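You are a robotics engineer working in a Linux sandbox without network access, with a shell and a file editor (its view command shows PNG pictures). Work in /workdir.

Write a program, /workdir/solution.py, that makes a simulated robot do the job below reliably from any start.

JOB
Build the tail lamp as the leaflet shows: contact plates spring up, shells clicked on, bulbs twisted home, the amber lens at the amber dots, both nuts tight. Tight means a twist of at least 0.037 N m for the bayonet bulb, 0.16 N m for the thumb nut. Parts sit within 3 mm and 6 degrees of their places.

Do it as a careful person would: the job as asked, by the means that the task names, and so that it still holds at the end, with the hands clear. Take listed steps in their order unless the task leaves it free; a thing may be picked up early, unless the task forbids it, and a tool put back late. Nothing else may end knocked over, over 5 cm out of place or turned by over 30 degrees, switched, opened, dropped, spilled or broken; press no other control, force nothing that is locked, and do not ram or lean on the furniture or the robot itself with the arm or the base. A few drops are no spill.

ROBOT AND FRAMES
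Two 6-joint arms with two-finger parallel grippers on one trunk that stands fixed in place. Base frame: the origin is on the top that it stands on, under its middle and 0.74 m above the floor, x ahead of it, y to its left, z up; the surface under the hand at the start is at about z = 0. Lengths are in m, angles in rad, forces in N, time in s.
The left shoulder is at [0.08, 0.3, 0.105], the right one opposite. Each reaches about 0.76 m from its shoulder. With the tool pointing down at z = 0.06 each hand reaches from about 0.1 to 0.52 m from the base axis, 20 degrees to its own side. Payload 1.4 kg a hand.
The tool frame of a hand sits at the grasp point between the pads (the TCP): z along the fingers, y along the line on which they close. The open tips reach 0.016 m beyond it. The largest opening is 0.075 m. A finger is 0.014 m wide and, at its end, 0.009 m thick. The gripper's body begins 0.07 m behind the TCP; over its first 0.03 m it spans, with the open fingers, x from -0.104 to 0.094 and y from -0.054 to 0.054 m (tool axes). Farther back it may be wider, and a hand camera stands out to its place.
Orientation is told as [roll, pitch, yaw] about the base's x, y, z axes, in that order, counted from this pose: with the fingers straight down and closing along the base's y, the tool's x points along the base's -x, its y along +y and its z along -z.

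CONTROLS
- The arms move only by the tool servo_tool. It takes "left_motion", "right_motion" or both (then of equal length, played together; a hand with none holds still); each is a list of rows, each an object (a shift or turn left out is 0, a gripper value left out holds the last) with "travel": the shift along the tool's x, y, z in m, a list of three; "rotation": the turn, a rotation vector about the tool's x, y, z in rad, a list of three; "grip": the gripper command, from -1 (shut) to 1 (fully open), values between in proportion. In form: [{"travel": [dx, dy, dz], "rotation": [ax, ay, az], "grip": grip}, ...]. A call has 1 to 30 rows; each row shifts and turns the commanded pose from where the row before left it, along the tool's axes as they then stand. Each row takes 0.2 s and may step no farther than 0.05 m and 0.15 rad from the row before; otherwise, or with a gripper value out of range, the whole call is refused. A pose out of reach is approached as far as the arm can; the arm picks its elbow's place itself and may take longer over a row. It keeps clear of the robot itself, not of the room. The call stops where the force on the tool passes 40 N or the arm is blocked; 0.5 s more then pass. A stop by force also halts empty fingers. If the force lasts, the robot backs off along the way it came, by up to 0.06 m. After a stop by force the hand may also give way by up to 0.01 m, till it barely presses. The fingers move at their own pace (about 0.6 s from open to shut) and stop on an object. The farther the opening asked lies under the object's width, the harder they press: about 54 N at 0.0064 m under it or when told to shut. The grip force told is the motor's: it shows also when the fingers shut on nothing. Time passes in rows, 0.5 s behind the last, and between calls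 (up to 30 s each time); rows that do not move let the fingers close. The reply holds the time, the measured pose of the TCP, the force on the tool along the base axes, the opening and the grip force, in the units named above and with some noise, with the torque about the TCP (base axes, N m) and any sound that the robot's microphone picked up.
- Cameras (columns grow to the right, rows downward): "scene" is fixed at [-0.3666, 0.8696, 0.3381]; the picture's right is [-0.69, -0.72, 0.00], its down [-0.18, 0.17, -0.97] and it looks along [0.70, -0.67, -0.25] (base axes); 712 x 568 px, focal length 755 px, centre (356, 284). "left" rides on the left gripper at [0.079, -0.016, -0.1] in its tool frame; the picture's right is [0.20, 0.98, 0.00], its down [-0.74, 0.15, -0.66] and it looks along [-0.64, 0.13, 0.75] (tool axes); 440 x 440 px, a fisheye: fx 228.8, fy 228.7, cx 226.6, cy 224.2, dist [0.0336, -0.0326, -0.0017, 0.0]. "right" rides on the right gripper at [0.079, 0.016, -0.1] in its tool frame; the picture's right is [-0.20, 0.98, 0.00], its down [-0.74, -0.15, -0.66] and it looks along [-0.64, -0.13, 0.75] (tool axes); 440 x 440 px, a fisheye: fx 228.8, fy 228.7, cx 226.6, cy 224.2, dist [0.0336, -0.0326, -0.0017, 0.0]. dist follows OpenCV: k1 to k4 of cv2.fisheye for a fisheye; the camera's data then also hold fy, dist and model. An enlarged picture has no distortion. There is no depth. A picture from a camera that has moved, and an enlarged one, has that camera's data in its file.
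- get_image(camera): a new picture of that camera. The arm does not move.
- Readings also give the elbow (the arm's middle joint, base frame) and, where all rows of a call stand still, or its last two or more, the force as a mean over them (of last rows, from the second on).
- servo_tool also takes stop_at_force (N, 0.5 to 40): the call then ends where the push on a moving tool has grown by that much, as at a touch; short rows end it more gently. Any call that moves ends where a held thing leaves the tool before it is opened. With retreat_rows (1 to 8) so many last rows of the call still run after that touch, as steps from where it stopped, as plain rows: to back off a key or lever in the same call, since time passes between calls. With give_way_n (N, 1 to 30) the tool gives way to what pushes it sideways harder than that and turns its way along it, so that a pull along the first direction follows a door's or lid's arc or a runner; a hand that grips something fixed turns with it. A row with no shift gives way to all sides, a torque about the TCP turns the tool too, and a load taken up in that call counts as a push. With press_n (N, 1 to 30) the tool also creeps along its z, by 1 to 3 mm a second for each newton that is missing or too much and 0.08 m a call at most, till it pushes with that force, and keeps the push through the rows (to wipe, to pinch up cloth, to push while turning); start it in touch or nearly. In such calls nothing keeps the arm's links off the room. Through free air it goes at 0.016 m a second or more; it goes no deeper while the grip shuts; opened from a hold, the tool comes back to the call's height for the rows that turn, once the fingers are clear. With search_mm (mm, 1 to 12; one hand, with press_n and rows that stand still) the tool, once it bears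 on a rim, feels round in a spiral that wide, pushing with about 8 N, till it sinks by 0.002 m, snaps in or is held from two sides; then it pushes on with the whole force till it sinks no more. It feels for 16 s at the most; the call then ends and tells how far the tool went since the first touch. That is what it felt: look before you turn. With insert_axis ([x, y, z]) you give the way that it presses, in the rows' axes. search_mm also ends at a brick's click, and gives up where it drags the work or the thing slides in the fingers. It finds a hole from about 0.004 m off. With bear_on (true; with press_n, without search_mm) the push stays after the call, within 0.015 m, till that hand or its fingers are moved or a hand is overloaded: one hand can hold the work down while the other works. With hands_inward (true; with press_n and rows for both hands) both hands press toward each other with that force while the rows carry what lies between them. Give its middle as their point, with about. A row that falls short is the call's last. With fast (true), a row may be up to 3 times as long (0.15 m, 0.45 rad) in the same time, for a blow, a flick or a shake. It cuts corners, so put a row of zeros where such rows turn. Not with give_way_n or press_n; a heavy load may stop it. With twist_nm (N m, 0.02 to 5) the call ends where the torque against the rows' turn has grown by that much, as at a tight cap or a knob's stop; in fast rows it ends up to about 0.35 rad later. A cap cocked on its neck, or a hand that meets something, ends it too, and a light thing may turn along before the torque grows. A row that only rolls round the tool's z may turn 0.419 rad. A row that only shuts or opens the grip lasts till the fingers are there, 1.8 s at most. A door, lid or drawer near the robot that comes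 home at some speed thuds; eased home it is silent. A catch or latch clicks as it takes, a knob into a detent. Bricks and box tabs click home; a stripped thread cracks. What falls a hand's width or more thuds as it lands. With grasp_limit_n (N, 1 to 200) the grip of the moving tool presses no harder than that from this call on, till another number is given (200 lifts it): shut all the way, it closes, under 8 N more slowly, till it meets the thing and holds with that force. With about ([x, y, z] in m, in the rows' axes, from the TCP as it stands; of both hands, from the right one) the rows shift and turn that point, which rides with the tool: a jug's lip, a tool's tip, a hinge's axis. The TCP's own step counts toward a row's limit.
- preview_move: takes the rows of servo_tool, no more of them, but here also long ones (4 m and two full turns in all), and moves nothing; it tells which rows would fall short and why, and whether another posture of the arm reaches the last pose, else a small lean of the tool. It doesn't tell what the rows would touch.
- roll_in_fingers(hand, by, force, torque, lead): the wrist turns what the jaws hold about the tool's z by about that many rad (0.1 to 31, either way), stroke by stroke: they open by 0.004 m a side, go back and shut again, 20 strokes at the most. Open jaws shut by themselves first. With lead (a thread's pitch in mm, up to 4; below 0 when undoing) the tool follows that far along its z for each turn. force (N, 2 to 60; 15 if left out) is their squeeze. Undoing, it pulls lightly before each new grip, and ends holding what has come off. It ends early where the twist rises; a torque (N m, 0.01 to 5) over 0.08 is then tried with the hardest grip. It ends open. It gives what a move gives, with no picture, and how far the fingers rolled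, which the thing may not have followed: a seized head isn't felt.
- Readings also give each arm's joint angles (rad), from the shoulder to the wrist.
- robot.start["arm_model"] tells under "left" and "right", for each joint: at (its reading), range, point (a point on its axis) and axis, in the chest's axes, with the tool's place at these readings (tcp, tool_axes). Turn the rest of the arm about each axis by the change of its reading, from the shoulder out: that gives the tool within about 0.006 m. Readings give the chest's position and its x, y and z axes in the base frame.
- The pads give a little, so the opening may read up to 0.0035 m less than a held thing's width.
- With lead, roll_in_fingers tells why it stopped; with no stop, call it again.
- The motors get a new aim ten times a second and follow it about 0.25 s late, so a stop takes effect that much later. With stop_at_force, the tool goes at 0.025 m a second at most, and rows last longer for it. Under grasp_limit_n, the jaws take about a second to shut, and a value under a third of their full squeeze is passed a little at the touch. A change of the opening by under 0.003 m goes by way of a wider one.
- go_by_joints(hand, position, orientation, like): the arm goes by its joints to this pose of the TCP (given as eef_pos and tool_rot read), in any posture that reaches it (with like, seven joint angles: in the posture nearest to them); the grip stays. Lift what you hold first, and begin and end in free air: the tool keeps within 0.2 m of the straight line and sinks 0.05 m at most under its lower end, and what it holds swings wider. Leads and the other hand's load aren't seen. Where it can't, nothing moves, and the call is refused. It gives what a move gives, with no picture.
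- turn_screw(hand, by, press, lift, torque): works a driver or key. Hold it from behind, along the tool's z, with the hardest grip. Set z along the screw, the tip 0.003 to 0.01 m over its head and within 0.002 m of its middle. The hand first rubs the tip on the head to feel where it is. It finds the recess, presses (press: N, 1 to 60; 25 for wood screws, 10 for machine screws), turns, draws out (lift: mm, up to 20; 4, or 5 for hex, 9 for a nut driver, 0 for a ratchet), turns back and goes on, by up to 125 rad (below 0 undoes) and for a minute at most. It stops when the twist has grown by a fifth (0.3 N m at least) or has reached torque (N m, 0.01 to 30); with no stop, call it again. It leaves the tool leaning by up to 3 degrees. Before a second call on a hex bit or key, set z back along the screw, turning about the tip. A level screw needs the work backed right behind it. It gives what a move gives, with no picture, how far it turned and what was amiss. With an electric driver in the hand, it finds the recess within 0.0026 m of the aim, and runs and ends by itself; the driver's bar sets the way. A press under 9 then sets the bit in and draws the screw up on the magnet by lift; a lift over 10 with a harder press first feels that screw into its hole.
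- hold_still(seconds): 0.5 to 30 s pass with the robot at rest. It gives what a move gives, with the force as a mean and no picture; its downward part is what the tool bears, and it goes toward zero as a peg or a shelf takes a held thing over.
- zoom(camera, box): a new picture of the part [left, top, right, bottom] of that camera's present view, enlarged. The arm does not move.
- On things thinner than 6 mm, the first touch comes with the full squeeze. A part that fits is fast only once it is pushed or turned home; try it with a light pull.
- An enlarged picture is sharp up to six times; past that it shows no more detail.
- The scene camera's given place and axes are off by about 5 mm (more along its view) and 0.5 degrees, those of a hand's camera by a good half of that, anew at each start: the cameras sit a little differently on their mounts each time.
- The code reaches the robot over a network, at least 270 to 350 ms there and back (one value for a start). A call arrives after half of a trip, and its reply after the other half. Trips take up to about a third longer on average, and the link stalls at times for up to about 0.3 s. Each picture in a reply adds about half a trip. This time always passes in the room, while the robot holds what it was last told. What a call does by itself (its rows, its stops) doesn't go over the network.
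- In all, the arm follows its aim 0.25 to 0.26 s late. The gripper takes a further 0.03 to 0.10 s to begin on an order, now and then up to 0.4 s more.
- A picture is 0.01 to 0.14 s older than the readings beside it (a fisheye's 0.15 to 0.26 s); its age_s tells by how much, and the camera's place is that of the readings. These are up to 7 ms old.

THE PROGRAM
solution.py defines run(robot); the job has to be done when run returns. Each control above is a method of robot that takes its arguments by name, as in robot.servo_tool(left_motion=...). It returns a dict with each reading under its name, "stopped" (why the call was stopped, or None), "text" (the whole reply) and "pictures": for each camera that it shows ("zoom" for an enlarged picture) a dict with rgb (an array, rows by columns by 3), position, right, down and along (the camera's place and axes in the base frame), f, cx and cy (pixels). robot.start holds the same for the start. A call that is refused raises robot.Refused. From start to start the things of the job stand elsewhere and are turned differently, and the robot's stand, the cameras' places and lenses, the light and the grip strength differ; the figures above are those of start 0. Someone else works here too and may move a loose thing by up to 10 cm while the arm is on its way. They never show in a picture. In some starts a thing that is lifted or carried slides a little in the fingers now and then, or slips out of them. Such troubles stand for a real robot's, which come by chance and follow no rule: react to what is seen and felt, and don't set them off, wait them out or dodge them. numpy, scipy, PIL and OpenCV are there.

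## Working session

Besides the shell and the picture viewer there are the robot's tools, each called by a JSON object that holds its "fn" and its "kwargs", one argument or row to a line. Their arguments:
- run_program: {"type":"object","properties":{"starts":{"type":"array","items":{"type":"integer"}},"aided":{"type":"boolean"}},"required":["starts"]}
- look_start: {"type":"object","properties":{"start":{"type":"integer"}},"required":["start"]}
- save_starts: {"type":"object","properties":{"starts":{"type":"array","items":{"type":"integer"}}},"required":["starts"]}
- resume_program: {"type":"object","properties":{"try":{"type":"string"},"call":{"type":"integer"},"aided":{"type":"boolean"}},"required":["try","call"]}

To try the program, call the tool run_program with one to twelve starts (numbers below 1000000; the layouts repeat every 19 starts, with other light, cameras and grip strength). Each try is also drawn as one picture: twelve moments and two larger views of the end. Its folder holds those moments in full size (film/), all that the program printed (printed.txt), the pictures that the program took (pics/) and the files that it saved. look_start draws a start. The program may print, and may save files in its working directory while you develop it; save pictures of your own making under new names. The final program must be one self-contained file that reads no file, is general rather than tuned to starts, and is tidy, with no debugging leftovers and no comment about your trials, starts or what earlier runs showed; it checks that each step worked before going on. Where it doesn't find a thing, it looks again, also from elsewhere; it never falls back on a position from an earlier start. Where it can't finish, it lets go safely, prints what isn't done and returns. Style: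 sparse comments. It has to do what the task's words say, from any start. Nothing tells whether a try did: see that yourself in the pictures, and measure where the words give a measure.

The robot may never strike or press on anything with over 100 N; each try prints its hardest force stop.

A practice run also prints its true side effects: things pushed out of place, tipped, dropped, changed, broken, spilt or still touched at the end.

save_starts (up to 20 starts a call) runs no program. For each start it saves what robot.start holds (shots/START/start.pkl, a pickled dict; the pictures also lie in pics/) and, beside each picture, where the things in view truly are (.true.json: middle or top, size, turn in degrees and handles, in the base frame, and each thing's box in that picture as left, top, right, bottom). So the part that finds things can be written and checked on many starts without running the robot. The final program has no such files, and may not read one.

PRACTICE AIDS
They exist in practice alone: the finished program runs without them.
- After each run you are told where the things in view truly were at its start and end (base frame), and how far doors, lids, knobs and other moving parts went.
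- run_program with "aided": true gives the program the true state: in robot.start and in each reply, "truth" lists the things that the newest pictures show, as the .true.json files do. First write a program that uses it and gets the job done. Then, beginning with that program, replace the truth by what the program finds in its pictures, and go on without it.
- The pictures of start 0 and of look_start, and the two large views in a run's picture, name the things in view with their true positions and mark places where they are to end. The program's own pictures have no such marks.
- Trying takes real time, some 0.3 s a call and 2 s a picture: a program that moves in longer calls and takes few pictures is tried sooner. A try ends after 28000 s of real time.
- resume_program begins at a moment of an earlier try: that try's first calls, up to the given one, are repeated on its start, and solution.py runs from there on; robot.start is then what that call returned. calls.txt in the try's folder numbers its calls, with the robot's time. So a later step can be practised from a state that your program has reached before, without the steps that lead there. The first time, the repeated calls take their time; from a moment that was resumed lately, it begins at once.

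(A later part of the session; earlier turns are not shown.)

```bash
cd /workdir; cat src/g_arm.py src/h_plan.py
```

```text
# ---------------------------------------------------------------- one arm

class Failed(Exception):
    """A step that did not work out."""


# How far each joint trails its command, and how far a pressing hand creeps in a row for each newton.
FRICTION = np.radians([0.05, 0.17, 0.17, 0.4, 0.48, 0.5])
CREEP = 0.3 * MM


def hull(opening):
    """Points on the fingers, the gripper's body and its camera, in the tool frame."""
    tip = np.array([(7, 0, 16), (7, 9, 16), (-7, 9, 16), (-7, 0, 16)])
    root = np.array([(7, 0, -62), (7, 40, -62), (-45, 24, -62), (-90, 4, -62)])
    finger = np.vstack([tip, np.linspace(tip, root, 7)[1:, 1:].reshape(-1, 3)]) * MM + EY * opening / 2
    camera = np.vstack([block((60, 0, -130), (100, 22, -102)), np.array([(88, 0, -92), (88, 22, -92)]) * MM])
    side = np.vstack([finger, block((-100, 0, -100), (9, 54, -70)), camera])
    return np.vstack([side, side * [1, -1, 1]])


def between(a, b, count):
    step = b.minus(a)
    return [a.moved(step * (i + 1) / count) for i in range(count)]


def read_pose(reply, hand):
    return Pose(Rotation.from_euler("xyz", reply[hand + "_tool_rot"]).as_matrix() @ TOOL_DOWN, reply[hand + "_eef_pos"])


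class Arm:
    """Moves and looks in true coordinates. read and aim are the tool's pose as the motors tell it and are told it;
    lead is how far the aim has lately had to lie beyond the reading."""

    def __init__(self, cell, hand, start):
        self.cell, self.hand, self.belief = cell, hand, cell.belief
        self.link = self.belief.links[hand]
        self.read = self.aim = read_pose(start, hand)
        self.lead, self.heading = np.zeros(6), 0.0
        self.q = self.link.joints(self.read.R, self.read.p)
        self.lens = View(start["pictures"][hand])
        self.held = self.grasp = self.table = None
        self.parked = False
        self.update(start)

    def update(self, reply):
        if self.hand + "_eef_pos" in reply:
            self.opening, self.angles = reply[self.hand + "_grip_width"], list(reply[self.hand + "_joint angles"])
            self.is_at(read_pose(reply, self.hand))

    def is_at(self, read):
        q = self.link.joints(read.R, read.p)
        if np.isfinite(q).all():
            if np.abs(q - self.q).max() > 0.1 * DEG:
                self.belief.forget(self.hand, np.abs(q - self.q))
            self.read, self.q = read, q

    @property
    def tool(self):
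        return self.belief.tool(self.hand, self.q)

    def joints(self, R, p):
        return self.belief.joints(self.hand, R, p)

    def as_read(self, pose):
        q = self.joints(pose.R, pose.p)
        if not np.isfinite(q).all():
            raise Failed("a pose is out of reach")
        return self.link.pose(q)

    def body(self):
        """Points on the gripper and on what it holds, in the tool frame."""
        load = [self.grasp(solid) for solid in self.held.model.solids()] if self.held else []
        return np.vstack([hull(self.opening)] + [points[::3] for points in load])

    # Moving

    def play(self, aims, grip=None, **options):
        """Commands a series of poses as read; tells whether a twist or a search ended the move."""
        rows = []
        for a, b in zip([self.aim] + aims, aims):
            step = a.inv @ b
            parts = [a] + between(a, b, int(max(norm(step.p) / 0.049, norm(unrot(step.R)) / 0.148)) + 1)
            moves = [c.inv @ d for c, d in zip(parts, parts[1:])]
            rows += [{"travel": move.p.round(7).tolist(), "rotation": unrot(move.R).round(7).tolist()} for move in moves]
        if grip is not None:
            rows[0]["grip"] = float(np.clip(2 * grip / OPENING - 1, -1, 1))
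        for i in range(0, len(rows), 30):
            reply = self.cell.call("servo_tool", **{self.hand + "_motion": rows[i:i + 30]}, **options)
            if reply["stopped"] or "out of reach" in reply["text"]:
                self.relax()
                if re.search("twist|torque|it sank|held from two|drag|slid", reply["stopped"] or ""):
                    return True
                miss = aims[-1].minus(self.read)
                if reply["stopped"] or norm(miss[:3]) > 4 * MM or norm(miss[3:]) > 3 * DEG:
                    raise Failed(f"the {self.hand} hand did not get where it was sent")
                return False
        self.aim = aims[-1]
        if "press_n" in options:
            self.relax()
        return False

    def relax(self):
        """Makes the present pose the commanded one, which takes the push off what the hand touches."""
        self.aim = self.read
        orientation = Rotation.from_matrix(self.read.R @ TOOL_DOWN).as_euler("xyz").tolist()
        with contextlib.suppress(Failed):
            self.cell.call("go_by_joints", hand=self.hand, position=self.read.p.tolist(), orientation=orientation,
                           like=self.angles)

    def grip(self, opening, **options):
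        self.play([self.aim], opening, **options)

    def steer(self, path, grip=None, free=True, **options):
        """Along joint angles from the present ones on, each joint led by as much as its friction holds it back."""
        if not np.isfinite(path).all():
            raise Failed("a pose is out of reach")
        path = np.clip(path, self.link.limits[:, 0] + 1.3 * DEG, self.link.limits[:, 1] - 1.3 * DEG)
        padded = np.vstack([path[0], path, path[-1]])
        way = np.tanh((padded[3:] - padded[:-3]) / (0.08 * DEG))
        aims = [self.link.pose(q).moved(self.lead) for q in path[1:] + FRICTION * way]
        ended = self.play([self.aim] * (grip is not None) + aims + aims[-1:] * 2, grip, **options)
        if free:
            most = np.repeat([3.5 * MM, 0.7 * DEG], 3)
            self.lead = np.clip(self.lead + 0.6 * np.clip(self.link.pose(path[-1]).minus(self.read), -most, most), -most, most)
        return ended

    def trace(self, poses, **options):
        poses = stack(poses)
        return self.steer(np.vstack([self.q, self.joints(poses.R, poses.p)]), **options)

    def line(self, *goals, step=0.012, **options):
        """Straight from pose to pose."""
        poses = [self.tool]
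        for goal in goals:
            change = goal.minus(poses[-1])
            poses += between(poses[-1], goal, int(max(norm(change[:3]) / step, norm(change[3:]) / (8 * step))) + 1)
        self.trace(poses[1:], **options)

    def settle(self, goal, within=0.8 * MM, tries=3):
        """Down to a pose, and down to it anew while the tool ends up beside it."""
        for again in range(tries):
            self.line(*[goal.shifted(EZ * 4 * MM)] * (again > 0), goal, step=3 * MM)
            if norm(goal.minus(self.tool)[:2]) < within:
                return

    def pushing(self, force):
        """The options of a move that keeps pushing straight down."""
        down = unit(self.as_read(self.tool.shifted(-EZ * 0.01)).p - self.read.p)
        return dict(press_n=force, insert_axis=(down @ self.aim.R).tolist())

    def press(self, force, depth=0.0, sway=0.0):
        """Creeps down by up to depth till the hand bears on something, swaying to and fro along ever new lines."""
        count = 5 + int(depth / (CREEP * force))
        beat = np.arange(1, 1 + (count + 3) // 4 * 4) * np.pi / 4
        self.heading += 2.0
        lines = self.heading + beat // np.pi * 0.8
        shifts = sway * np.sin(beat)[:, None] * np.c_[np.cos(lines), np.sin(lines), 0 * lines]
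        self.play([self.aim.shifted(shift) for shift in shifts], **self.pushing(force))

    def seek(self, force, radius):
        """Feels round for the hole under what the hand holds."""
        self.play([self.aim] * 20, search_mm=radius, **self.pushing(force))

    def raised(self, pose, height, body):
        """Joints that hold the body above a height over this pose, leaning outward as far as the wrist needs."""
        across = np.cross(EZ, unit(flat(pose.p - self.link.base)))
        R = rot(-across * np.arange(0, 75, 1.5)[:, None] * DEG) @ pose.R
        lowest = (R[:, 2] @ body.T).min(1) + pose.p[2]
        q = self.joints(R, pose.p + EZ * np.maximum(height - lowest, 0)[:, None])
        margin = self.link.margin(q)
        return q[np.argmax(np.minimum(margin, 2 * DEG))]

    def route(self, goal, height, body, drawn_in):
        """Joints that climb to a height, draw the arm in, swing it round, stretch it out and come down."""
        def climb(pose):
            lowest = pose(body)[:, 2].min()
            return [self.raised(pose, h, body) for h in np.r_[np.arange(lowest, height, 0.012), height]]
        up, down = climb(self.tool), climb(goal)
        corners = np.array([up[-1], up[-1], down[-1], down[-1]])
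        corners[1:3, 1:4] += drawn_in * (np.radians([0, 95, 85]) - corners[1:3, 1:4])
        over = np.vstack([np.linspace(a, b, int(np.nan_to_num(np.abs(b - a).max()) / (2.5 * DEG)) + 3)
                          for a, b in zip(corners, corners[1:])])
        return np.array(up + [self.raised(self.belief.tool(self.hand, q), height, body) for q in over] + down[::-1])

    def travel(self, goal, grip=None):
        """Up, over and down to a pose, on the lowest way that clears everything."""
        body, room, routes = self.body(), self.cell.room(self.held), []
        for drawn_in, height in itertools.product((0, 0.5, 1), (0.075, 0.1, 0.13, 0.17)):
            path = self.route(goal, height, body, drawn_in)
            if np.isfinite(path).all():
                points = np.array([self.belief.tool(self.hand, q)(body) for q in path])
                gaps = np.minimum(room.gaps(points).min(1), room.wrist_gaps(self.link, path))
                way = np.r_[0, np.cumsum(norm(np.diff(points[:, 0], axis=0)))]
                wanted = np.minimum(np.minimum(gaps[0] + 0.1 * way, gaps[-1] + 0.1 * (way[-1] - way)), 0.015)
                if gaps.min() > min(gaps[0], gaps[-1], 0) - 3 * MM:
                    routes.append(((gaps - wanted).min() - 0.003 * way[-1], path))
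                    if (gaps - wanted).min() > -3 * MM:
                        break
        if not routes:
            raise Failed("there is no clear way to a pose")
        self.follow(max(routes, key=lambda route: route[0])[1], grip)

    def follow(self, path, grip=None):
        poses = [self.link.pose(q) for q in path]
        moves = np.array([b.minus(a) for a, b in zip(poses, poses[1:])])
        pace = 0.03 if self.held else 0.04
        rows = np.r_[0, np.cumsum(np.maximum(norm(moves[:, :3]) / pace, norm(moves[:, 3:]) / 0.135) + 1e-6)]
        count = int(rows[-1]) + 3
        marks = np.cumsum(np.minimum(np.minimum(np.arange(count), np.arange(count)[::-1]) + 1, 2))
        at = marks / marks[-1] * rows[-1]
        self.steer(np.vstack([self.q, np.column_stack([np.interp(at, rows, joint) for joint in path.T])]), grip)

    # Looking

    def view(self, picture):
        view = View(picture)
        self.is_at(view.told @ self.belief.mounts[self.hand].inv)
        view.q, view.hand, view.opening = self.q, self.hand, self.opening
        view.pose = self.belief.camera(self.hand, self.q)
        return view

    def look(self):
        return self.view(self.cell.call("get_image", camera=self.hand)["pictures"][self.hand])

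    def zoom(self, points, margin=8 * MM):
        self.lens.pose = self.belief.camera(self.hand, self.q)
        u = self.lens.pixels(points)
        half = max(np.ptp(u, axis=0).max() / 2 + margin * self.lens.scale(points.mean(0)), self.lens.size[0] / 12)
        half = min(half, self.lens.size.min() / 2)
        middle = np.clip((u.min(0) + u.max(0)) / 2, half, self.lens.size - half)
        box = np.round(np.r_[middle - half, middle + half]).astype(int).tolist()
        return self.view(self.cell.call("zoom", camera=self.hand, box=box)["pictures"]["zoom"])

    def unblocked(self, view, but=None):
        """A view from where the camera is now believed to be, without the gripper and the things other than but."""
        tool = self.belief.tool(self.hand, view.q)
        view.pose = tool @ self.belief.mount(self.hand)
        solids = [tool(solid) for solid in Fingers(view.opening).solids()]
        for thing in self.cell.things:
            pose = tool @ self.grasp if thing is self.held else thing.pose
            nearer = but is None or norm(pose.p - view.pose.p) < norm(but.pose.p - view.pose.p) - 0.02
            if thing.sure and thing is not but and nearer:
                solids += [pose(solid) for solid in thing.model.solids()]
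        return view.behind(solids)

    def calibrate(self, view, model, thing, least, share=0.55):
        """Fits a thing whose pose follows from the filter's state, and lets the filter learn from it."""
        H = self.belief.slopes(self.hand, view.q, thing)
        pose, doubt = thing(self.belief.x), self.belief.doubt(H)
        sigma = np.sqrt(np.diag(doubt))
        fit = locate(view, model, pose, np.linalg.inv(doubt), np.clip(3.5 * sigma[:3].max(), 4 * MM, 0.07),
                     2 * sigma[2], min(2.5 * sigma[5], 10 * DEG))
        change = fit.pose.minus(pose)
        good = fit.count > least and fit.share > max(share, np.interp(norm(change[:3]), (2 * MM, 4 * MM), (0, 0.8)))
        if good:
            self.belief.absorb(H, change, fit.info)
        return good

    def sight_lamp(self, view=None, least=25):
        """Calibrates on the lamp; where much of it should show but does not fit, with more doubt in the filter."""
        view, before = self.unblocked(view or self.look()), self.belief.P
        if self.calibrate(view, LAMP, self.belief.lamp, least):
            return True
        if len(in_picture(view, LAMP, self.belief.lamp())[0]) > 100:
            self.belief.loosen()
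            if self.calibrate(view, LAMP, self.belief.lamp, 90, 0.85):
                return True
            self.belief.P = before
        return False

    def sight_fingers(self, view):
        view.pose = self.belief.camera(self.hand, view.q)
        return self.calibrate(view, Fingers(view.opening), lambda x: self.belief.tool(self.hand, view.q, x), 70)


# ---------------------------------------------------------------- planning

class Room:
    """Distances to all that stands on the table, below zero inside it, from a map of heights."""
    CELL, LEVEL, CORNER, SHAPE = 3 * MM, 5 * MM, np.array([-0.15, -0.96]), (640, 320)

    def __init__(self, heights):
        layers, blocked, above = [], None, np.float32(1)
        for level in np.arange(0, 0.15, self.LEVEL):
            free = np.uint8(heights <= level + MM)
            if blocked is None or (free != blocked).any():
                outside, inside = (cv2.distanceTransform(mask, cv2.DIST_L2, 5) for mask in (free, 1 - free))
                blocked, distance = free, (outside - np.maximum(inside - 1, 0)) * self.CELL
            above = np.minimum(distance, np.maximum(above, 0) + self.LEVEL)
            layers.append(above)
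        self.field = np.array(layers) - self.CELL / 2
        self.near = cv2.dilate(heights, np.ones((29, 29)))

    @classmethod
    def cells(cls, points):
        return (points[..., :2] - cls.CORNER) / cls.CELL

    @classmethod
    def index(cls, points):
        i = np.clip(np.nan_to_num(np.round(cls.cells(points))), 0, np.array(cls.SHAPE[::-1]) - 1).astype(int)
        return i[..., 1], i[..., 0]

    @classmethod
    def under(cls, corners):
        mask = np.zeros(cls.SHAPE, np.uint8)
        return cv2.fillConvexPoly(mask, cv2.convexHull(np.int32(np.round(cls.cells(corners) * 8))), 1, shift=3) > 0

    @classmethod
    def add(cls, heights, corners):
        np.maximum(heights, corners[:, 2].max(), out=heights, where=cls.under(corners))

    def gaps(self, points):
        level = np.clip(np.nan_to_num(points[..., 2]) / self.LEVEL, 0, len(self.field) - 1).astype(int)
        return self.field[(level, *self.index(points))]

    def wrist_gaps(self, link, q):
        """How far the wrist's motors are above what stands near them."""
        _, _, points, axes = link.chain(q)
        motors = np.stack([points[..., 3, :], points[..., 4, :], points[..., 4, :] + 0.06 * axes[..., 4, :]], -2)
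        return (motors[..., 2] - 0.045 - self.near[self.index(motors)]).min(-1)


def strain(arm, room, tools, opening, lift, berth=2 * MM):
    """The costs of tool poses that are reached from lift above: infinite where out of reach or in something's way."""
    cost = np.full(tools.p.shape[:-1], np.inf)
    corners = hull(opening)
    tips = corners[:, 2] > 0
    floor = tools.R[..., 2, :] @ corners.T + tools.p[..., 2:] - 5 * MM * ~tips
    left = (floor.min(-1) > 0) & (tools.z[..., 2] < -0.4)
    low, high = (arm.joints(tools.R[left], tools.p[left] + EZ * up) for up in (0, lift))
    margin = np.minimum(arm.link.margin(low), arm.link.margin(high))
    reached = margin > 2 * DEG
    left[left], q, margin = reached, low[reached], margin[reached]
    points = corners @ tools.R[left].transpose(0, 2, 1) + tools.p[left][:, None]
    gap = np.minimum(room.gaps(points) - berth * ~tips, np.where(tips, 1, floor[left] + 3 * MM)).min(1)
    cost[left] = (3 * np.exp(-margin / (4 * DEG)) + 4 * np.exp(-gap / (4 * MM)) + 0.05 * q[:, 5] ** 2
                  + np.where((gap > 1 * MM) & (room.wrist_gaps(arm.link, q) > 0), 0, np.inf))
    return cost


def opened(grasp, slack=10 * MM):
    return min(grasp.width + slack, OPENING)


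def best_pick(arm, room, thing, grasp):
    """The cheapest way to take a thing with one of a grasp's spins: cost, tool pose in its frame, and opening."""
    spins = turns(grasp.spins if thing.upright else min(grasp.spins, 2)) @ grasp.pose
    tools = thing.pose @ spins
    doubts = sum(3 * np.exp(((tools.R * R).sum((1, 2)) - 3) / 0.15) for hand, R in thing.tried if hand == arm.hand)
    options = []
    for slack, extra in ((22 * MM, 0), (11 * MM, 0.7)):
        costs = strain(arm, room, tools, opened(grasp, slack), 0.02) + extra + doubts
        options.append((costs.min(), spins[np.argmin(costs)], opened(grasp, slack)))
    return min(options, key=lambda option: option[0])


def longest_stroke(arm, room, seat, kind):
    """For turning a part clockwise on its seat: the cost, the part's pose to begin at and the angle."""
    goals, grasp = seat @ turns(48)[::-1], kind.grasps[0]
    tools = goals @ grasp.pose
    costs = strain(arm, room, tools, grasp.width, 0.016, -3 * MM)
    costs[angle(tools.R[..., 0], flat(seat.p - arm.belief.lamp().p)) < kind.twist.aside] = np.inf
    count, start = max((np.argmin(np.roll(costs < 5, -start)), start) for start in range(48))
    stroke = min(count - 1, 26) * 2 * np.pi / 48
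    return (costs[start] / 3 + (2 / stroke) ** 2 if stroke > 0.5 else np.inf), goals[start], stroke


def best_end(arm, room, kind, seat, grasp):
    """The cheapest way to hold a part on its seat: the cost, the part's pose and how far it can be turned from there."""
    if kind.twist and grasp is kind.grasps[0]:
        return longest_stroke(arm, room, seat, kind)
    if kind.twist or not any(grasp is other for other in kind.grasps):
        return np.inf, seat, 0.0
    goals = seat @ turns(2 if kind is FRAME else 24)
    costs = strain(arm, room, goals @ grasp.pose, opened(grasp), kind.fitting.halts[0] - kind.fitting.rest - 4 * MM)
    return costs.min(), goals[np.argmin(costs)], 0.0


def ways_to_lie(thing):
    """Poses to let a thing go in, each with the number of the pose it comes to rest in and a cost."""
    def way(R, end, cost=0.0, fall=0):
        return resting(thing.model, R).shifted(EZ * fall * MM), end, cost
    ways = [way(np.eye(3), 0)]
    if not thing.upright:
        heading = unit(flat(thing.pose.R[:, 1 if abs(thing.pose.R[2, 1]) < 0.7 else 0]))
        ways.append(way(np.array([heading, np.cross(EZ, heading), EZ]) @ thing.pose.R, 1))
        if thing.kind is CONTACT:
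            ways += [way(rot(axis * k * a * DEG), 0, (a / 45) ** 4 + fall / 4, fall) for axis in (EX, EY) for k in (-1, 1)
                     for a, fall in ((20, 0), (45, 0), (54, 0), (62, 0), (54, 8), (60, 14))]
        elif thing.pose.z[2] < -0.7:
            ways += [way(rot(EY * thing.kind.lying * DEG), 2, fall / 4, fall) for fall in (0, 10)]
    poses, ends, costs = zip(*ways)
    return stack(poses), np.array(ends), np.array(costs)


# hold: the tool's pose in the part's frame; goal: the part's pose when it is let go, on its seat if final.
Move = namedtuple("Move", "cost arm grasp hold opening goal stroke final")


def plan_in_place(arms, room, thing, seat):
    """The move that takes hold of a part that is partly in, as it has to be held on its seat."""
    moves = []
    for arm, grasp in itertools.product(arms, thing.kind.grasps):
        cost, goal, stroke = best_end(arm, room, thing.kind, seat, grasp)
        moves.append(Move(cost + grasp.cost, arm, grasp, grasp.pose, opened(grasp), goal, stroke, True))
    move = min(moves, key=lambda move: move.cost)
    thing.pose = Pose(turn_onto(EZ, thing.pose.z) @ move.goal.R, thing.pose.p)
    return move


def plan(arms, room, thing, seat, spots):
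    """The first move of the cheapest way to the seat; on the way the part may be put down at some of the spots."""
    kind = thing.kind
    if thing.partly_in(seat):
        return plan_in_place(arms, room, thing, seat)
    options = [(arm, grasp) for arm in arms for grasp in kind.grasps + ([] if thing.upright else kind.side_grasps)]
    picks = [best_pick(arm, room, thing, grasp) for arm, grasp in options]
    ends = [best_end(arm, room, kind, seat, grasp) for arm, grasp in options]
    own = np.array([grasp.cost for _, grasp in options])
    to_take, to_end = np.array([pick[0] for pick in picks]) + own, np.array([end[0] for end in ends])

    def move(i, cost, goal, stroke, final):
        (arm, grasp), (_, hold, opening) = options[i], picks[i]
        return Move(to_take[i] + cost, arm, grasp, hold, opening, goal @ grasp.pose @ hold.inv, stroke, final)
    best = np.argmin(to_take + to_end)
    direct = move(best, *ends[best], True)
    if direct.cost < 5 or len(spots) == 0:
        return direct

    ways, lands, extra = ways_to_lie(thing)
    places = stack([Pose(p=spot) for spot in spots])[:, None] @ turns(18) @ ways[:, None, None]
    handling = np.array([strain(arm, room, places @ grasp.pose, opened(grasp), 0.02) for arm, grasp in options])
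    detour = 4 + 3 * (norm(spots - thing.middle) + norm(spots - seat.p) - norm(thing.middle - seat.p))
    to_go = to_end
    for _ in range(3):
        onward = (handling + (own + to_go)[:, None, None, None]).min(0)
        if kind.lying:
            level = np.abs(ways.z[:, 2]) > 0.9
            onward[level] = onward[level].min(-1, keepdims=True)
        total = (handling + onward[lands] + extra[:, None, None] + detour[:, None]).reshape(len(options), -1)
        to_go = np.minimum(to_end, total.min(1))
    best = np.argmin(to_take + total.min(1))
    goal = places[np.unravel_index(np.argmin(total[best]), places.p.shape[:-1])]
    return min(direct, move(best, total[best].min(), goal, 0.0, False), key=lambda option: option.cost)
```

```bash
cd /workdir; cat src/i_cell.py src/l_handle.py src/n_job.py src/d_kinds.py
```

```text
# ---------------------------------------------------------------- the robot and its table

GROUND = np.dstack([Room.CORNER + np.dstack(np.meshgrid(*map(np.arange, Room.SHAPE[::-1]))) * Room.CELL, np.zeros(Room.SHAPE)])


class Cell:
    def __init__(self, robot):
        start = robot.start
        links = {hand: Linkage(start["arm_model"][hand], np.array(start["chest position"])) for hand in HANDS}
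        mounts = {hand: read_pose(start, hand).inv @ View(start["pictures"][hand]).told for hand in HANDS}
        self.robot, self.belief, self.things, self.sounds = robot, Calibration(links, mounts), [], []
        self.arms = [Arm(self, hand, start) for hand in HANDS]
        self.fixtures, self.bare = np.zeros(Room.SHAPE, np.float32), np.zeros(Room.SHAPE, bool)
        self.robot_parts = [spokes(16) * 0.065 + EZ * 0.04, spokes(16) * 0.04 + EZ]
        for link in links.values():
            self.robot_parts += [link.base + spokes(16) * 0.06 + EZ * 0.16, link.base + block((-36, -100, 0), (36, 100, 22))]

    def call(self, name, **arguments):
        try:
            reply = getattr(self.robot, name)(**arguments)
        except self.robot.Refused as refusal:
            raise Failed(f"a call was refused: {refusal}") from refusal
        self.sounds += re.findall(r"\b(snap|pop|crack)\b", " ".join(re.findall(r"heard: (.*)", reply["text"])))
        for arm in self.arms:
            arm.update(reply)
        return reply

    def span(self):
        """The range of y that the arms keep to: their own places and the work round the jig."""
        return min(self.belief.lamp().p[1] - 0.62, -0.45), max(self.belief.lamp().p[1] + 0.65, 0.45)

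    def is_spurious(self, thing):
        """Whether a thing was seldom seen and the job has no part of its colour left over for it."""
        alike = [other for other in self.things if other.kind.shade == thing.kind.shade and other.votes > thing.votes]
        return thing.votes < 0.5 and len(alike) >= sum(len(kind.places) for kind in KINDS if kind.shade == thing.kind.shade)

    def room(self, without=None):
        heights, lamp = self.fixtures.copy(), self.belief.lamp()
        if without is not None:
            heights[Room.under(without.middle + spokes(12) * min(without.model.radius + 6 * MM, 0.04)) & (heights < 0.02)] = 0
        low, high = self.span()
        heights[(GROUND[..., 1] < low) | (GROUND[..., 1] > high + 0.1)] = 1
        solids = [lamp(block((-52, -165, 0), (52, 165, 8))), lamp(block((-29, -140, 0), (29, 140, 15.5)))]
        solids += [lamp(block((-3, y - 3, 0), (3, y + 3, 37))) for y in STUDS]
        for thing in self.things:
            if thing is not without and not self.is_spurious(thing):
                solids += [thing.pose(solid) for solid in thing.model.solids()]
        for corners in solids + self.robot_parts:
            Room.add(heights, corners)
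        return Room(heights)

    def seat(self, kind, y):
        return self.belief.lamp() @ Pose(p=[0, y * MM, kind.fitting.rest])

    def spots(self, room, thing):
        """Free places on the table where a part can be put down, spread out from it to the lamp and beyond."""
        if thing.kind is FRAME:
            return np.zeros((0, 3))
        free = np.minimum(cv2.distanceTransform(np.uint8(self.bare), cv2.DIST_L2, 5) * Room.CELL, room.field[0])
        reach = np.min([norm(GROUND - arm.link.base) for arm in self.arms], 0)
        worth = np.minimum(free - thing.model.radius, 0.045) * (reach > 0.19) * (reach < 0.5) * (GROUND[..., 0] > 0.12)
        worth -= 0.03 * np.minimum(norm(GROUND - thing.middle), norm(GROUND - self.belief.lamp().p)) * (worth > 0)
        spots = []
        while worth.max() > 0.012 and len(spots) < (40 if thing.upright else 14):
            spots.append(GROUND.reshape(-1, 3)[worth.argmax()])
            worth[norm(GROUND - spots[-1]) < (0.04 if thing.upright else 0.08)] = 0
        return np.array(spots).reshape(-1, 3)

    def viewpoint(self, target, distance, used=()):
        """An arm and a pose with a clear view of a point, from another side than the camera places used."""
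        room, choices = self.room(), []
        for arm in self.arms:
            out = unit(flat(target - arm.link.base))
            tools, costs = [], []
            for turn, lean, ahead in itertools.product(range(-105, 106, 35), range(-20, 61, 10), (0.0, 0.4)):
                R = rot(EZ * np.arctan2(out[1], out[0])) @ rot(-EY * lean * DEG) @ rot(EZ * turn * DEG) @ TOOL_DOWN
                tool = Pose(R, target - R @ unit([0.2 - ahead, 0, 1]) * distance)
                sight = target - tool(self.belief.mounts[arm.hand].p)
                repeat = sum(4 * np.exp(-(angle(sight, target - place) / 0.5) ** 2) for place in used)
                tools.append(tool)
                costs.append(((angle(sight, -EZ) - 0.55) / 0.3) ** 2 + (turn / 90) ** 2 + ahead + repeat
                             + 100 * max(0.08 - tool.p[2], 0) + 3 * norm(flat(target - arm.link.base)) + 0.3 * arm.parked)
            costs = costs + strain(arm, room, stack(tools), OPENING, 0)
            choices.append((costs.min(), arm, tools[np.argmin(costs)]))
        cost, arm, tool = min(choices, key=lambda choice: choice[0])
        if np.isinf(cost):
            raise Failed("a place cannot be looked at")
        return arm, tool

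    def park(self, arm):
        """Folds an arm up, swung as far from the other one as there is room."""
        side, (low, high) = np.sign(arm.link.base[1]), self.span()
        room = min(arm.link.base[1] - low if side < 0 else high - arm.link.base[1], 0.4)
        swing = np.arcsin(np.clip((room - 0.1) / 0.3, 0, 0.95))
        arm.travel(self.belief.tool(arm.hand, np.r_[side * swing, np.radians([-10, 99, 90, 0, 0])]), OPENING)
        arm.parked = True

    def engage(self, arm):
        """Makes way for an arm."""
        for other in self.arms:
            if other is not arm and not other.parked:
                self.park(other)
        arm.parked = False




# ---------------------------------------------------------------- handling parts

def above(arm, tool, height):
    """The pose over a tool pose at which the hand and its load are at a height."""
    return arm.belief.tool(arm.hand, arm.raised(tool, height, arm.body()))


def holds(arm, width):
    return arm.held is not None and abs(arm.opening + 1.5 * MM - width) < 4 * MM


def take(cell, thing, move, lift):
    arm, name = move.arm, thing.kind.name
    cell.engage(arm)
    thing.tried.append((arm.hand, (thing.pose @ move.hold).R))
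    arm.travel(above(arm, thing.pose @ move.hold, thing.top + 0.015), move.opening)
    if not sight_thing(arm, thing, 15 * MM) and not sight_thing(arm, thing, 35 * MM, 0.6):
        raise Failed(f"the {name} is not where it was")
    tool = thing.pose @ move.hold
    up = unit(EZ - tool.R[:, 1] * tool.R[2, 1])
    arm.line(tool.shifted(up * (10 * MM + max(thing.top - tool(EZ * 0.016)[2] - 0.015, 0))), step=8 * MM)
    if not sight_thing(arm, thing, 5 * MM):
        raise Failed(f"the {name} is not where it was")
    tool = thing.pose @ move.hold
    arm.line(tool.shifted(up * 5 * MM), tool, step=5 * MM)
    if norm(tool.minus(arm.tool)[:3]) > 1.5 * MM:
        arm.line(tool)
    arm.grip(0, grasp_limit_n=thing.kind.squeeze)
    arm.held, arm.grasp = thing, move.hold.inv
    if holds(arm, move.grasp.width):
        if not lift:
            return
        arm.line(arm.tool.shifted(EZ * 0.022), step=6 * MM)
        if sight_held(arm) and norm((arm.grasp @ move.hold).p) < 9 * MM:
            thing.tried = []
            return
        arm.line(tool.shifted(EZ * 2 * MM), step=6 * MM, free=False)
    arm.held, thing.pose = None, tool @ move.hold.inv
    raise Failed(f"the fingers missed the {name}")


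def let_go(arm, thing):
    """Opens the hand a little and lifts it clear of a thing."""
    arm.held = None
    arm.grip(min(arm.opening + 14 * MM, OPENING))
    arm.line(above(arm, arm.tool, thing.top + 0.012), step=8 * MM)


def put_down(arm, goal):
    thing = arm.held
    arm.travel(goal.shifted(EZ * 0.02) @ arm.grasp.inv)
    sight_held(arm, known=True)
    if goal(np.vstack(thing.model.solids()))[:, 2].min() > 3 * MM and not thing.upright:
        arm.line(goal @ arm.grasp.inv, step=5 * MM)
    else:
        arm.line(goal.shifted(EZ * 6 * MM) @ arm.grasp.inv, step=5 * MM)
        arm.press(3, 0.012)
    thing.pose, thing.sure = arm.tool @ arm.grasp, False
    let_go(arm, thing)


def free_place(cell, arm):
    """Where the held thing is most easily put down as it is held, if anywhere."""
    thing, room = arm.held, cell.room(arm.held)
    spots = cell.spots(room, thing)
    if len(spots):
        goals = stack([Pose(p=spot) for spot in spots])[:, None] @ turns(12) @ resting(thing.model, thing.pose.R)
        costs = strain(arm, room, goals @ arm.grasp.inv, arm.opening + 14 * MM, 0.02) + 5 * norm(goals.p - thing.pose.p)
        if np.isfinite(costs.min()):
            return goals[np.unravel_index(np.argmin(costs), costs.shape)]
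    return None


def recover(cell, thing, move, origin, seat):
    """After a mishap: leaves the hand empty and clear, and the thing to be looked at anew."""
    arm = move.arm
    if holds(arm, move.grasp.width):
        thing.pose = arm.tool @ arm.grasp
        if thing.partly_in(seat):
            return let_go(arm, thing)
    thing.sure = False
    for back in (False, True):
        if holds(arm, move.grasp.width) and (thing.kind is not CONTACT or sight_held(arm)):
            thing.pose = arm.tool @ arm.grasp
            with contextlib.suppress(Failed):
                return put_down(arm, origin if back else free_place(cell, arm) or origin)
    if arm.held:
        thing.pose = Pose(p=flat(arm.tool(arm.grasp.p))) if thing.kind is not FRAME else arm.tool @ arm.grasp
        if holds(arm, move.grasp.width) and thing.kind is not CONTACT:
            arm.press(3, 0.06)
    let_go(arm, thing)




# ---------------------------------------------------------------- the job

def empty_places(cell, kind):
    return [y for y in kind.places if not any(thing.kind is kind and thing.seat == y for thing in cell.things)]


def choose(cell, kind):
    """The next part and its place: the farthest place and the nearest part, but others after a setback."""
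    empty = empty_places(cell, kind)
    alike = sorted((thing for thing in cell.things if thing.seat is None and thing.kind.shade == kind.shade
                    and (thing.kind is kind or not thing.sure)), key=lambda thing: (thing.kind is not kind, -thing.votes))
    if not alike:
        return None, None
    loose = [thing for thing in alike[:len(empty)] if thing.kind is alike[0].kind and thing.votes >= 0.5 * alike[0].votes]
    for thing, y in itertools.product(loose, empty):
        if norm(flat(thing.middle - cell.seat(kind, y).p)) < 0.03:
            return thing, y
    empty.sort(key=lambda y: -norm(cell.seat(kind, y).p - np.mean([thing.middle for thing in loose], 0)))
    thing = min(loose, key=lambda thing: norm(thing.middle - cell.seat(kind, empty[0]).p) - 0.1 * thing.sure
                + thing.setbacks // 2)
    return thing, empty[thing.setbacks // 2 % len(empty)]


def find_move(cell, thing, seat):
    """Plans the next move. With none, what is in the way is looked at, and later less room is asked for."""
    room = cell.room(thing)
    spots = cell.spots(room, thing)
    for _ in range(1 + min(thing.setbacks // 2, 2)):
        move = plan(cell.arms, room, thing, seat, spots)
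        if np.isfinite(move.cost):
            return move
        room.field += 2.5 * MM
    thing.sure = False
    for other in cell.things[:]:
        near = min(norm(flat(other.middle - place)) for place in (thing.middle, seat.p)) < 0.08
        if near and other is not thing and not other.sure and not cell.is_spurious(other):
            examine(cell, other)
    raise Failed(f"the {thing.kind.name} cannot be reached")


def advance(cell, thing, y):
    """Takes a part across the table toward its place, or fits it."""
    lowest, seat = thing.points[:, 2].min(), cell.seat(thing.kind, y)
    origin = thing.pose = thing.pose.shifted(-EZ * lowest * (lowest < 4 * MM))
    partly_in, move = thing.partly_in(seat), find_move(cell, thing, seat)
    try:
        take(cell, thing, move, not partly_in)
        if move.final:
            FITTERS.get(thing.model, Fitter)(move, y).run(partly_in)
        else:
            put_down(move.arm, move.goal)
    except Failed:
        recover(cell, thing, move, origin, seat)
        raise


def work_on(cell, kind):
    thing, y = choose(cell, kind)
    if thing is None:
        return survey(cell)
    try:
        return advance(cell, thing, y) if thing.sure else examine(cell, thing)
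    except Failed:
        thing.setbacks += 1
        raise


def build(cell):
    """Works on the first step of the leaflet that is not done, till all are or one has used up its tries."""
    tries, trouble = Counter(), None
    while kind := next((kind for kind in KINDS if empty_places(cell, kind)), None):
        tries[kind.name] += 1
        if tries[kind.name] > 10 + 10 * len(kind.places):
            raise trouble or Failed(f"no {kind.name} could be fitted")
        try:
            work_on(cell, kind)
        except Failed as error:
            trouble = error


def run(robot):
    cell = Cell(robot)
    try:
        for arm in cell.arms:
            arm.sight_fingers(arm.view(robot.start["pictures"][arm.hand]))
        survey(cell, first=True)
        build(cell)
    except Failed as error:
        print("Stopped:", error)
    for arm in cell.arms:
        if not arm.parked:
            with contextlib.suppress(Failed):
                cell.park(arm)
    undone = [f"{len(empty_places(cell, kind))} x {kind.name}" for kind in KINDS if empty_places(cell, kind)]
    print("Not done: " + ", ".join(undone) if undone else "The tail lamp is built.")
# ---------------------------------------------------------------- the kinds of part and how each is held

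# pose: the tool in the part's frame; spins: how many turns about the part's axis give the same grasp.
Grasp = namedtuple("Grasp", "pose width spins cost")


def grasp(contact, lean, depth, width, spins=24, turn=0, cost=0.0):
    """Closes along the part's y turned by turn, leaning about that line, the contact depth beyond the TCP."""
    R = rot(EZ * turn * DEG) @ rot(-EY * lean * DEG) @ TOOL_DOWN
    pose = Pose(R, (np.array(contact) - R[:, 2] * depth) * MM)
    return Grasp(pose, width * MM, spins, cost + min(abs(lean) / 30, 1.3) ** 2)


def side_grasps(high, low, depth, width, turns=(0, 180)):
    """Grasps all round a toppled part: at height high from its top's side, at low from its foot's."""
    leans = [*range(35, 61, 3), *range(65, 116, 10), *range(120, 146, 3), 160, 180]
    return [grasp((0, 0, high if a < 90 else low), k * a, depth, width, 1, turn)
            for a in leans for k in (-1, 1) for turn in turns]


LEANS = (0, 10, -10, 20, -20, 30, -30, 37, -37, 43)

# places: y along the lamp (mm); shade: its colour; squeeze: N; lying: its tilt (degrees) when it lies on its side.
Kind = namedtuple("Kind", "name model places shade grasps side_grasps squeeze lying fitting twist")
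# Heights of its foot: where to look on the way down, at the rim it must pass, where it comes to bear,
# the most that counts as in, and when home; push: N.
Fitting = namedtuple("Fitting", "halts rim bears inside rest push")
# least and most: how far it may take to turn home; torque: what counts as tight; pitch: m a turn;
# aside: how far the fingers' broad backs have to point away from the lenses.
Twist = namedtuple("Twist", "least most torque pitch aside")


def fitting(halts, heights, push):
    return Fitting(np.array(halts) * MM, *np.array(heights) * MM, push)


CONTACT = Kind("contact plate", PLATE, SOCKETS, "dark",
               [grasp((-3, 0, 12.5 + abs(a) / 14), a, 9, 0.7, 1, turn) for a in LEANS for turn in (90, 270)]
               + [grasp((-3, 0, 12.5), a, 10, 28.6, 1, turn, 3.0) for a in LEANS[:7] for turn in (0, 180)],
               side_grasps(1.8, 1.8, 11.5, 26.5, (0, 90, 180, 270)), 200, None, fitting([36], (22.5, 20, 21, 20), 4), None)
SOCKET = Kind("socket shell", SHELL, SOCKETS, "slate", [grasp((0, 0, 15 + abs(a) / 15), a, 9, 38) for a in LEANS],
              side_grasps(15, 8, 9, 38), 200, 90, fitting([48], (34.5, 16, 19, 16), 10), None)
LIGHT = Kind("bulb", BULB, SOCKETS, "brass", [grasp((0, 0, 27), a, 9, 19) for a in LEANS], side_grasps(27, 27, 11.5, 19),
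             16, 85.5, fitting([63], (50, 36.5, 39.5, 34.5), 4), Twist(70 * DEG, 330 * DEG, 0.07, 8 * MM, 0))
AMBER, RED, WHITE = (Kind(name + " lens", LENS, (y,), name, [grasp((0, 0, 25), a, 4, 45.5) for a in LEANS],
                          side_grasps(25, 25, 6, 45.5), 25, 97, fitting([80], (39, 16, 18, 16), 4), None)
                     for name, y in zip(("amber", "red", "white"), SOCKETS))
FRAME = Kind("bezel", BEZEL, (0,), "grey",
             [grasp((0, y, 2.5), a, 10 - abs(a) / 15, 58, 2, 90, cost) for a in LEANS
              for y, cost in ((33, 0), (-33, 0), (0, 2), (66, 3), (-66, 3))],
             [], 200, None, fitting([88, 70], (53, 23, 27, 23), 2), None)
THUMB = Kind("thumb nut", NUT, STUDS, "brass", [grasp((0, 0, 10.5 + abs(a) / 15), a, 10, 23.6) for a in LEANS],
             side_grasps(12, 7, 11.5, 23.6), 35, 90, fitting([56], (38, 34, 36, 28), 4),
             Twist(1900 * DEG, 3200 * DEG, 0.18, 1 * MM, 71 * DEG))
KINDS = (CONTACT, SOCKET, LIGHT, AMBER, RED, WHITE, FRAME, THUMB)


def resting(model, R):
    """The model turned by R, on the table with its middle over the origin."""
    return Pose(R, -flat(R @ model.middle) - EZ * (np.vstack(model.solids()) @ R[2]).min())


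class Thing:
    """A part on the table or in the lamp. It is sure once it has been recognised from close by."""

    def __init__(self, kind, pose, votes=0.0):
        self.kind, self.pose, self.votes = kind, pose, votes
        self.seat, self.sure, self.turned, self.tried, self.setbacks = None, False, 0.0, [], 0

    @property
    def model(self):
        return self.kind.model

    @property
    def middle(self):
        return self.pose(self.model.middle)

    @property
    def points(self):
        return self.pose(np.vstack(self.model.solids()))

    @property
    def top(self):
        return self.points[:, 2].max()

    @property
    def upright(self):
        return angle(self.pose.z, EZ) < 45 * DEG

    def partly_in(self, seat):
        """Whether it is so far into a seat that lifting it would take something else along."""
        clings = self.kind is FRAME or self.kind.twist is not None
        return (clings and norm(flat(self.pose.p - seat.p)) < 6 * MM and angle(self.pose.z, EZ) < 12 * DEG
                and self.points[:, 2].min() < (self.kind.fitting.rim + self.kind.fitting.inside) / 2)
```

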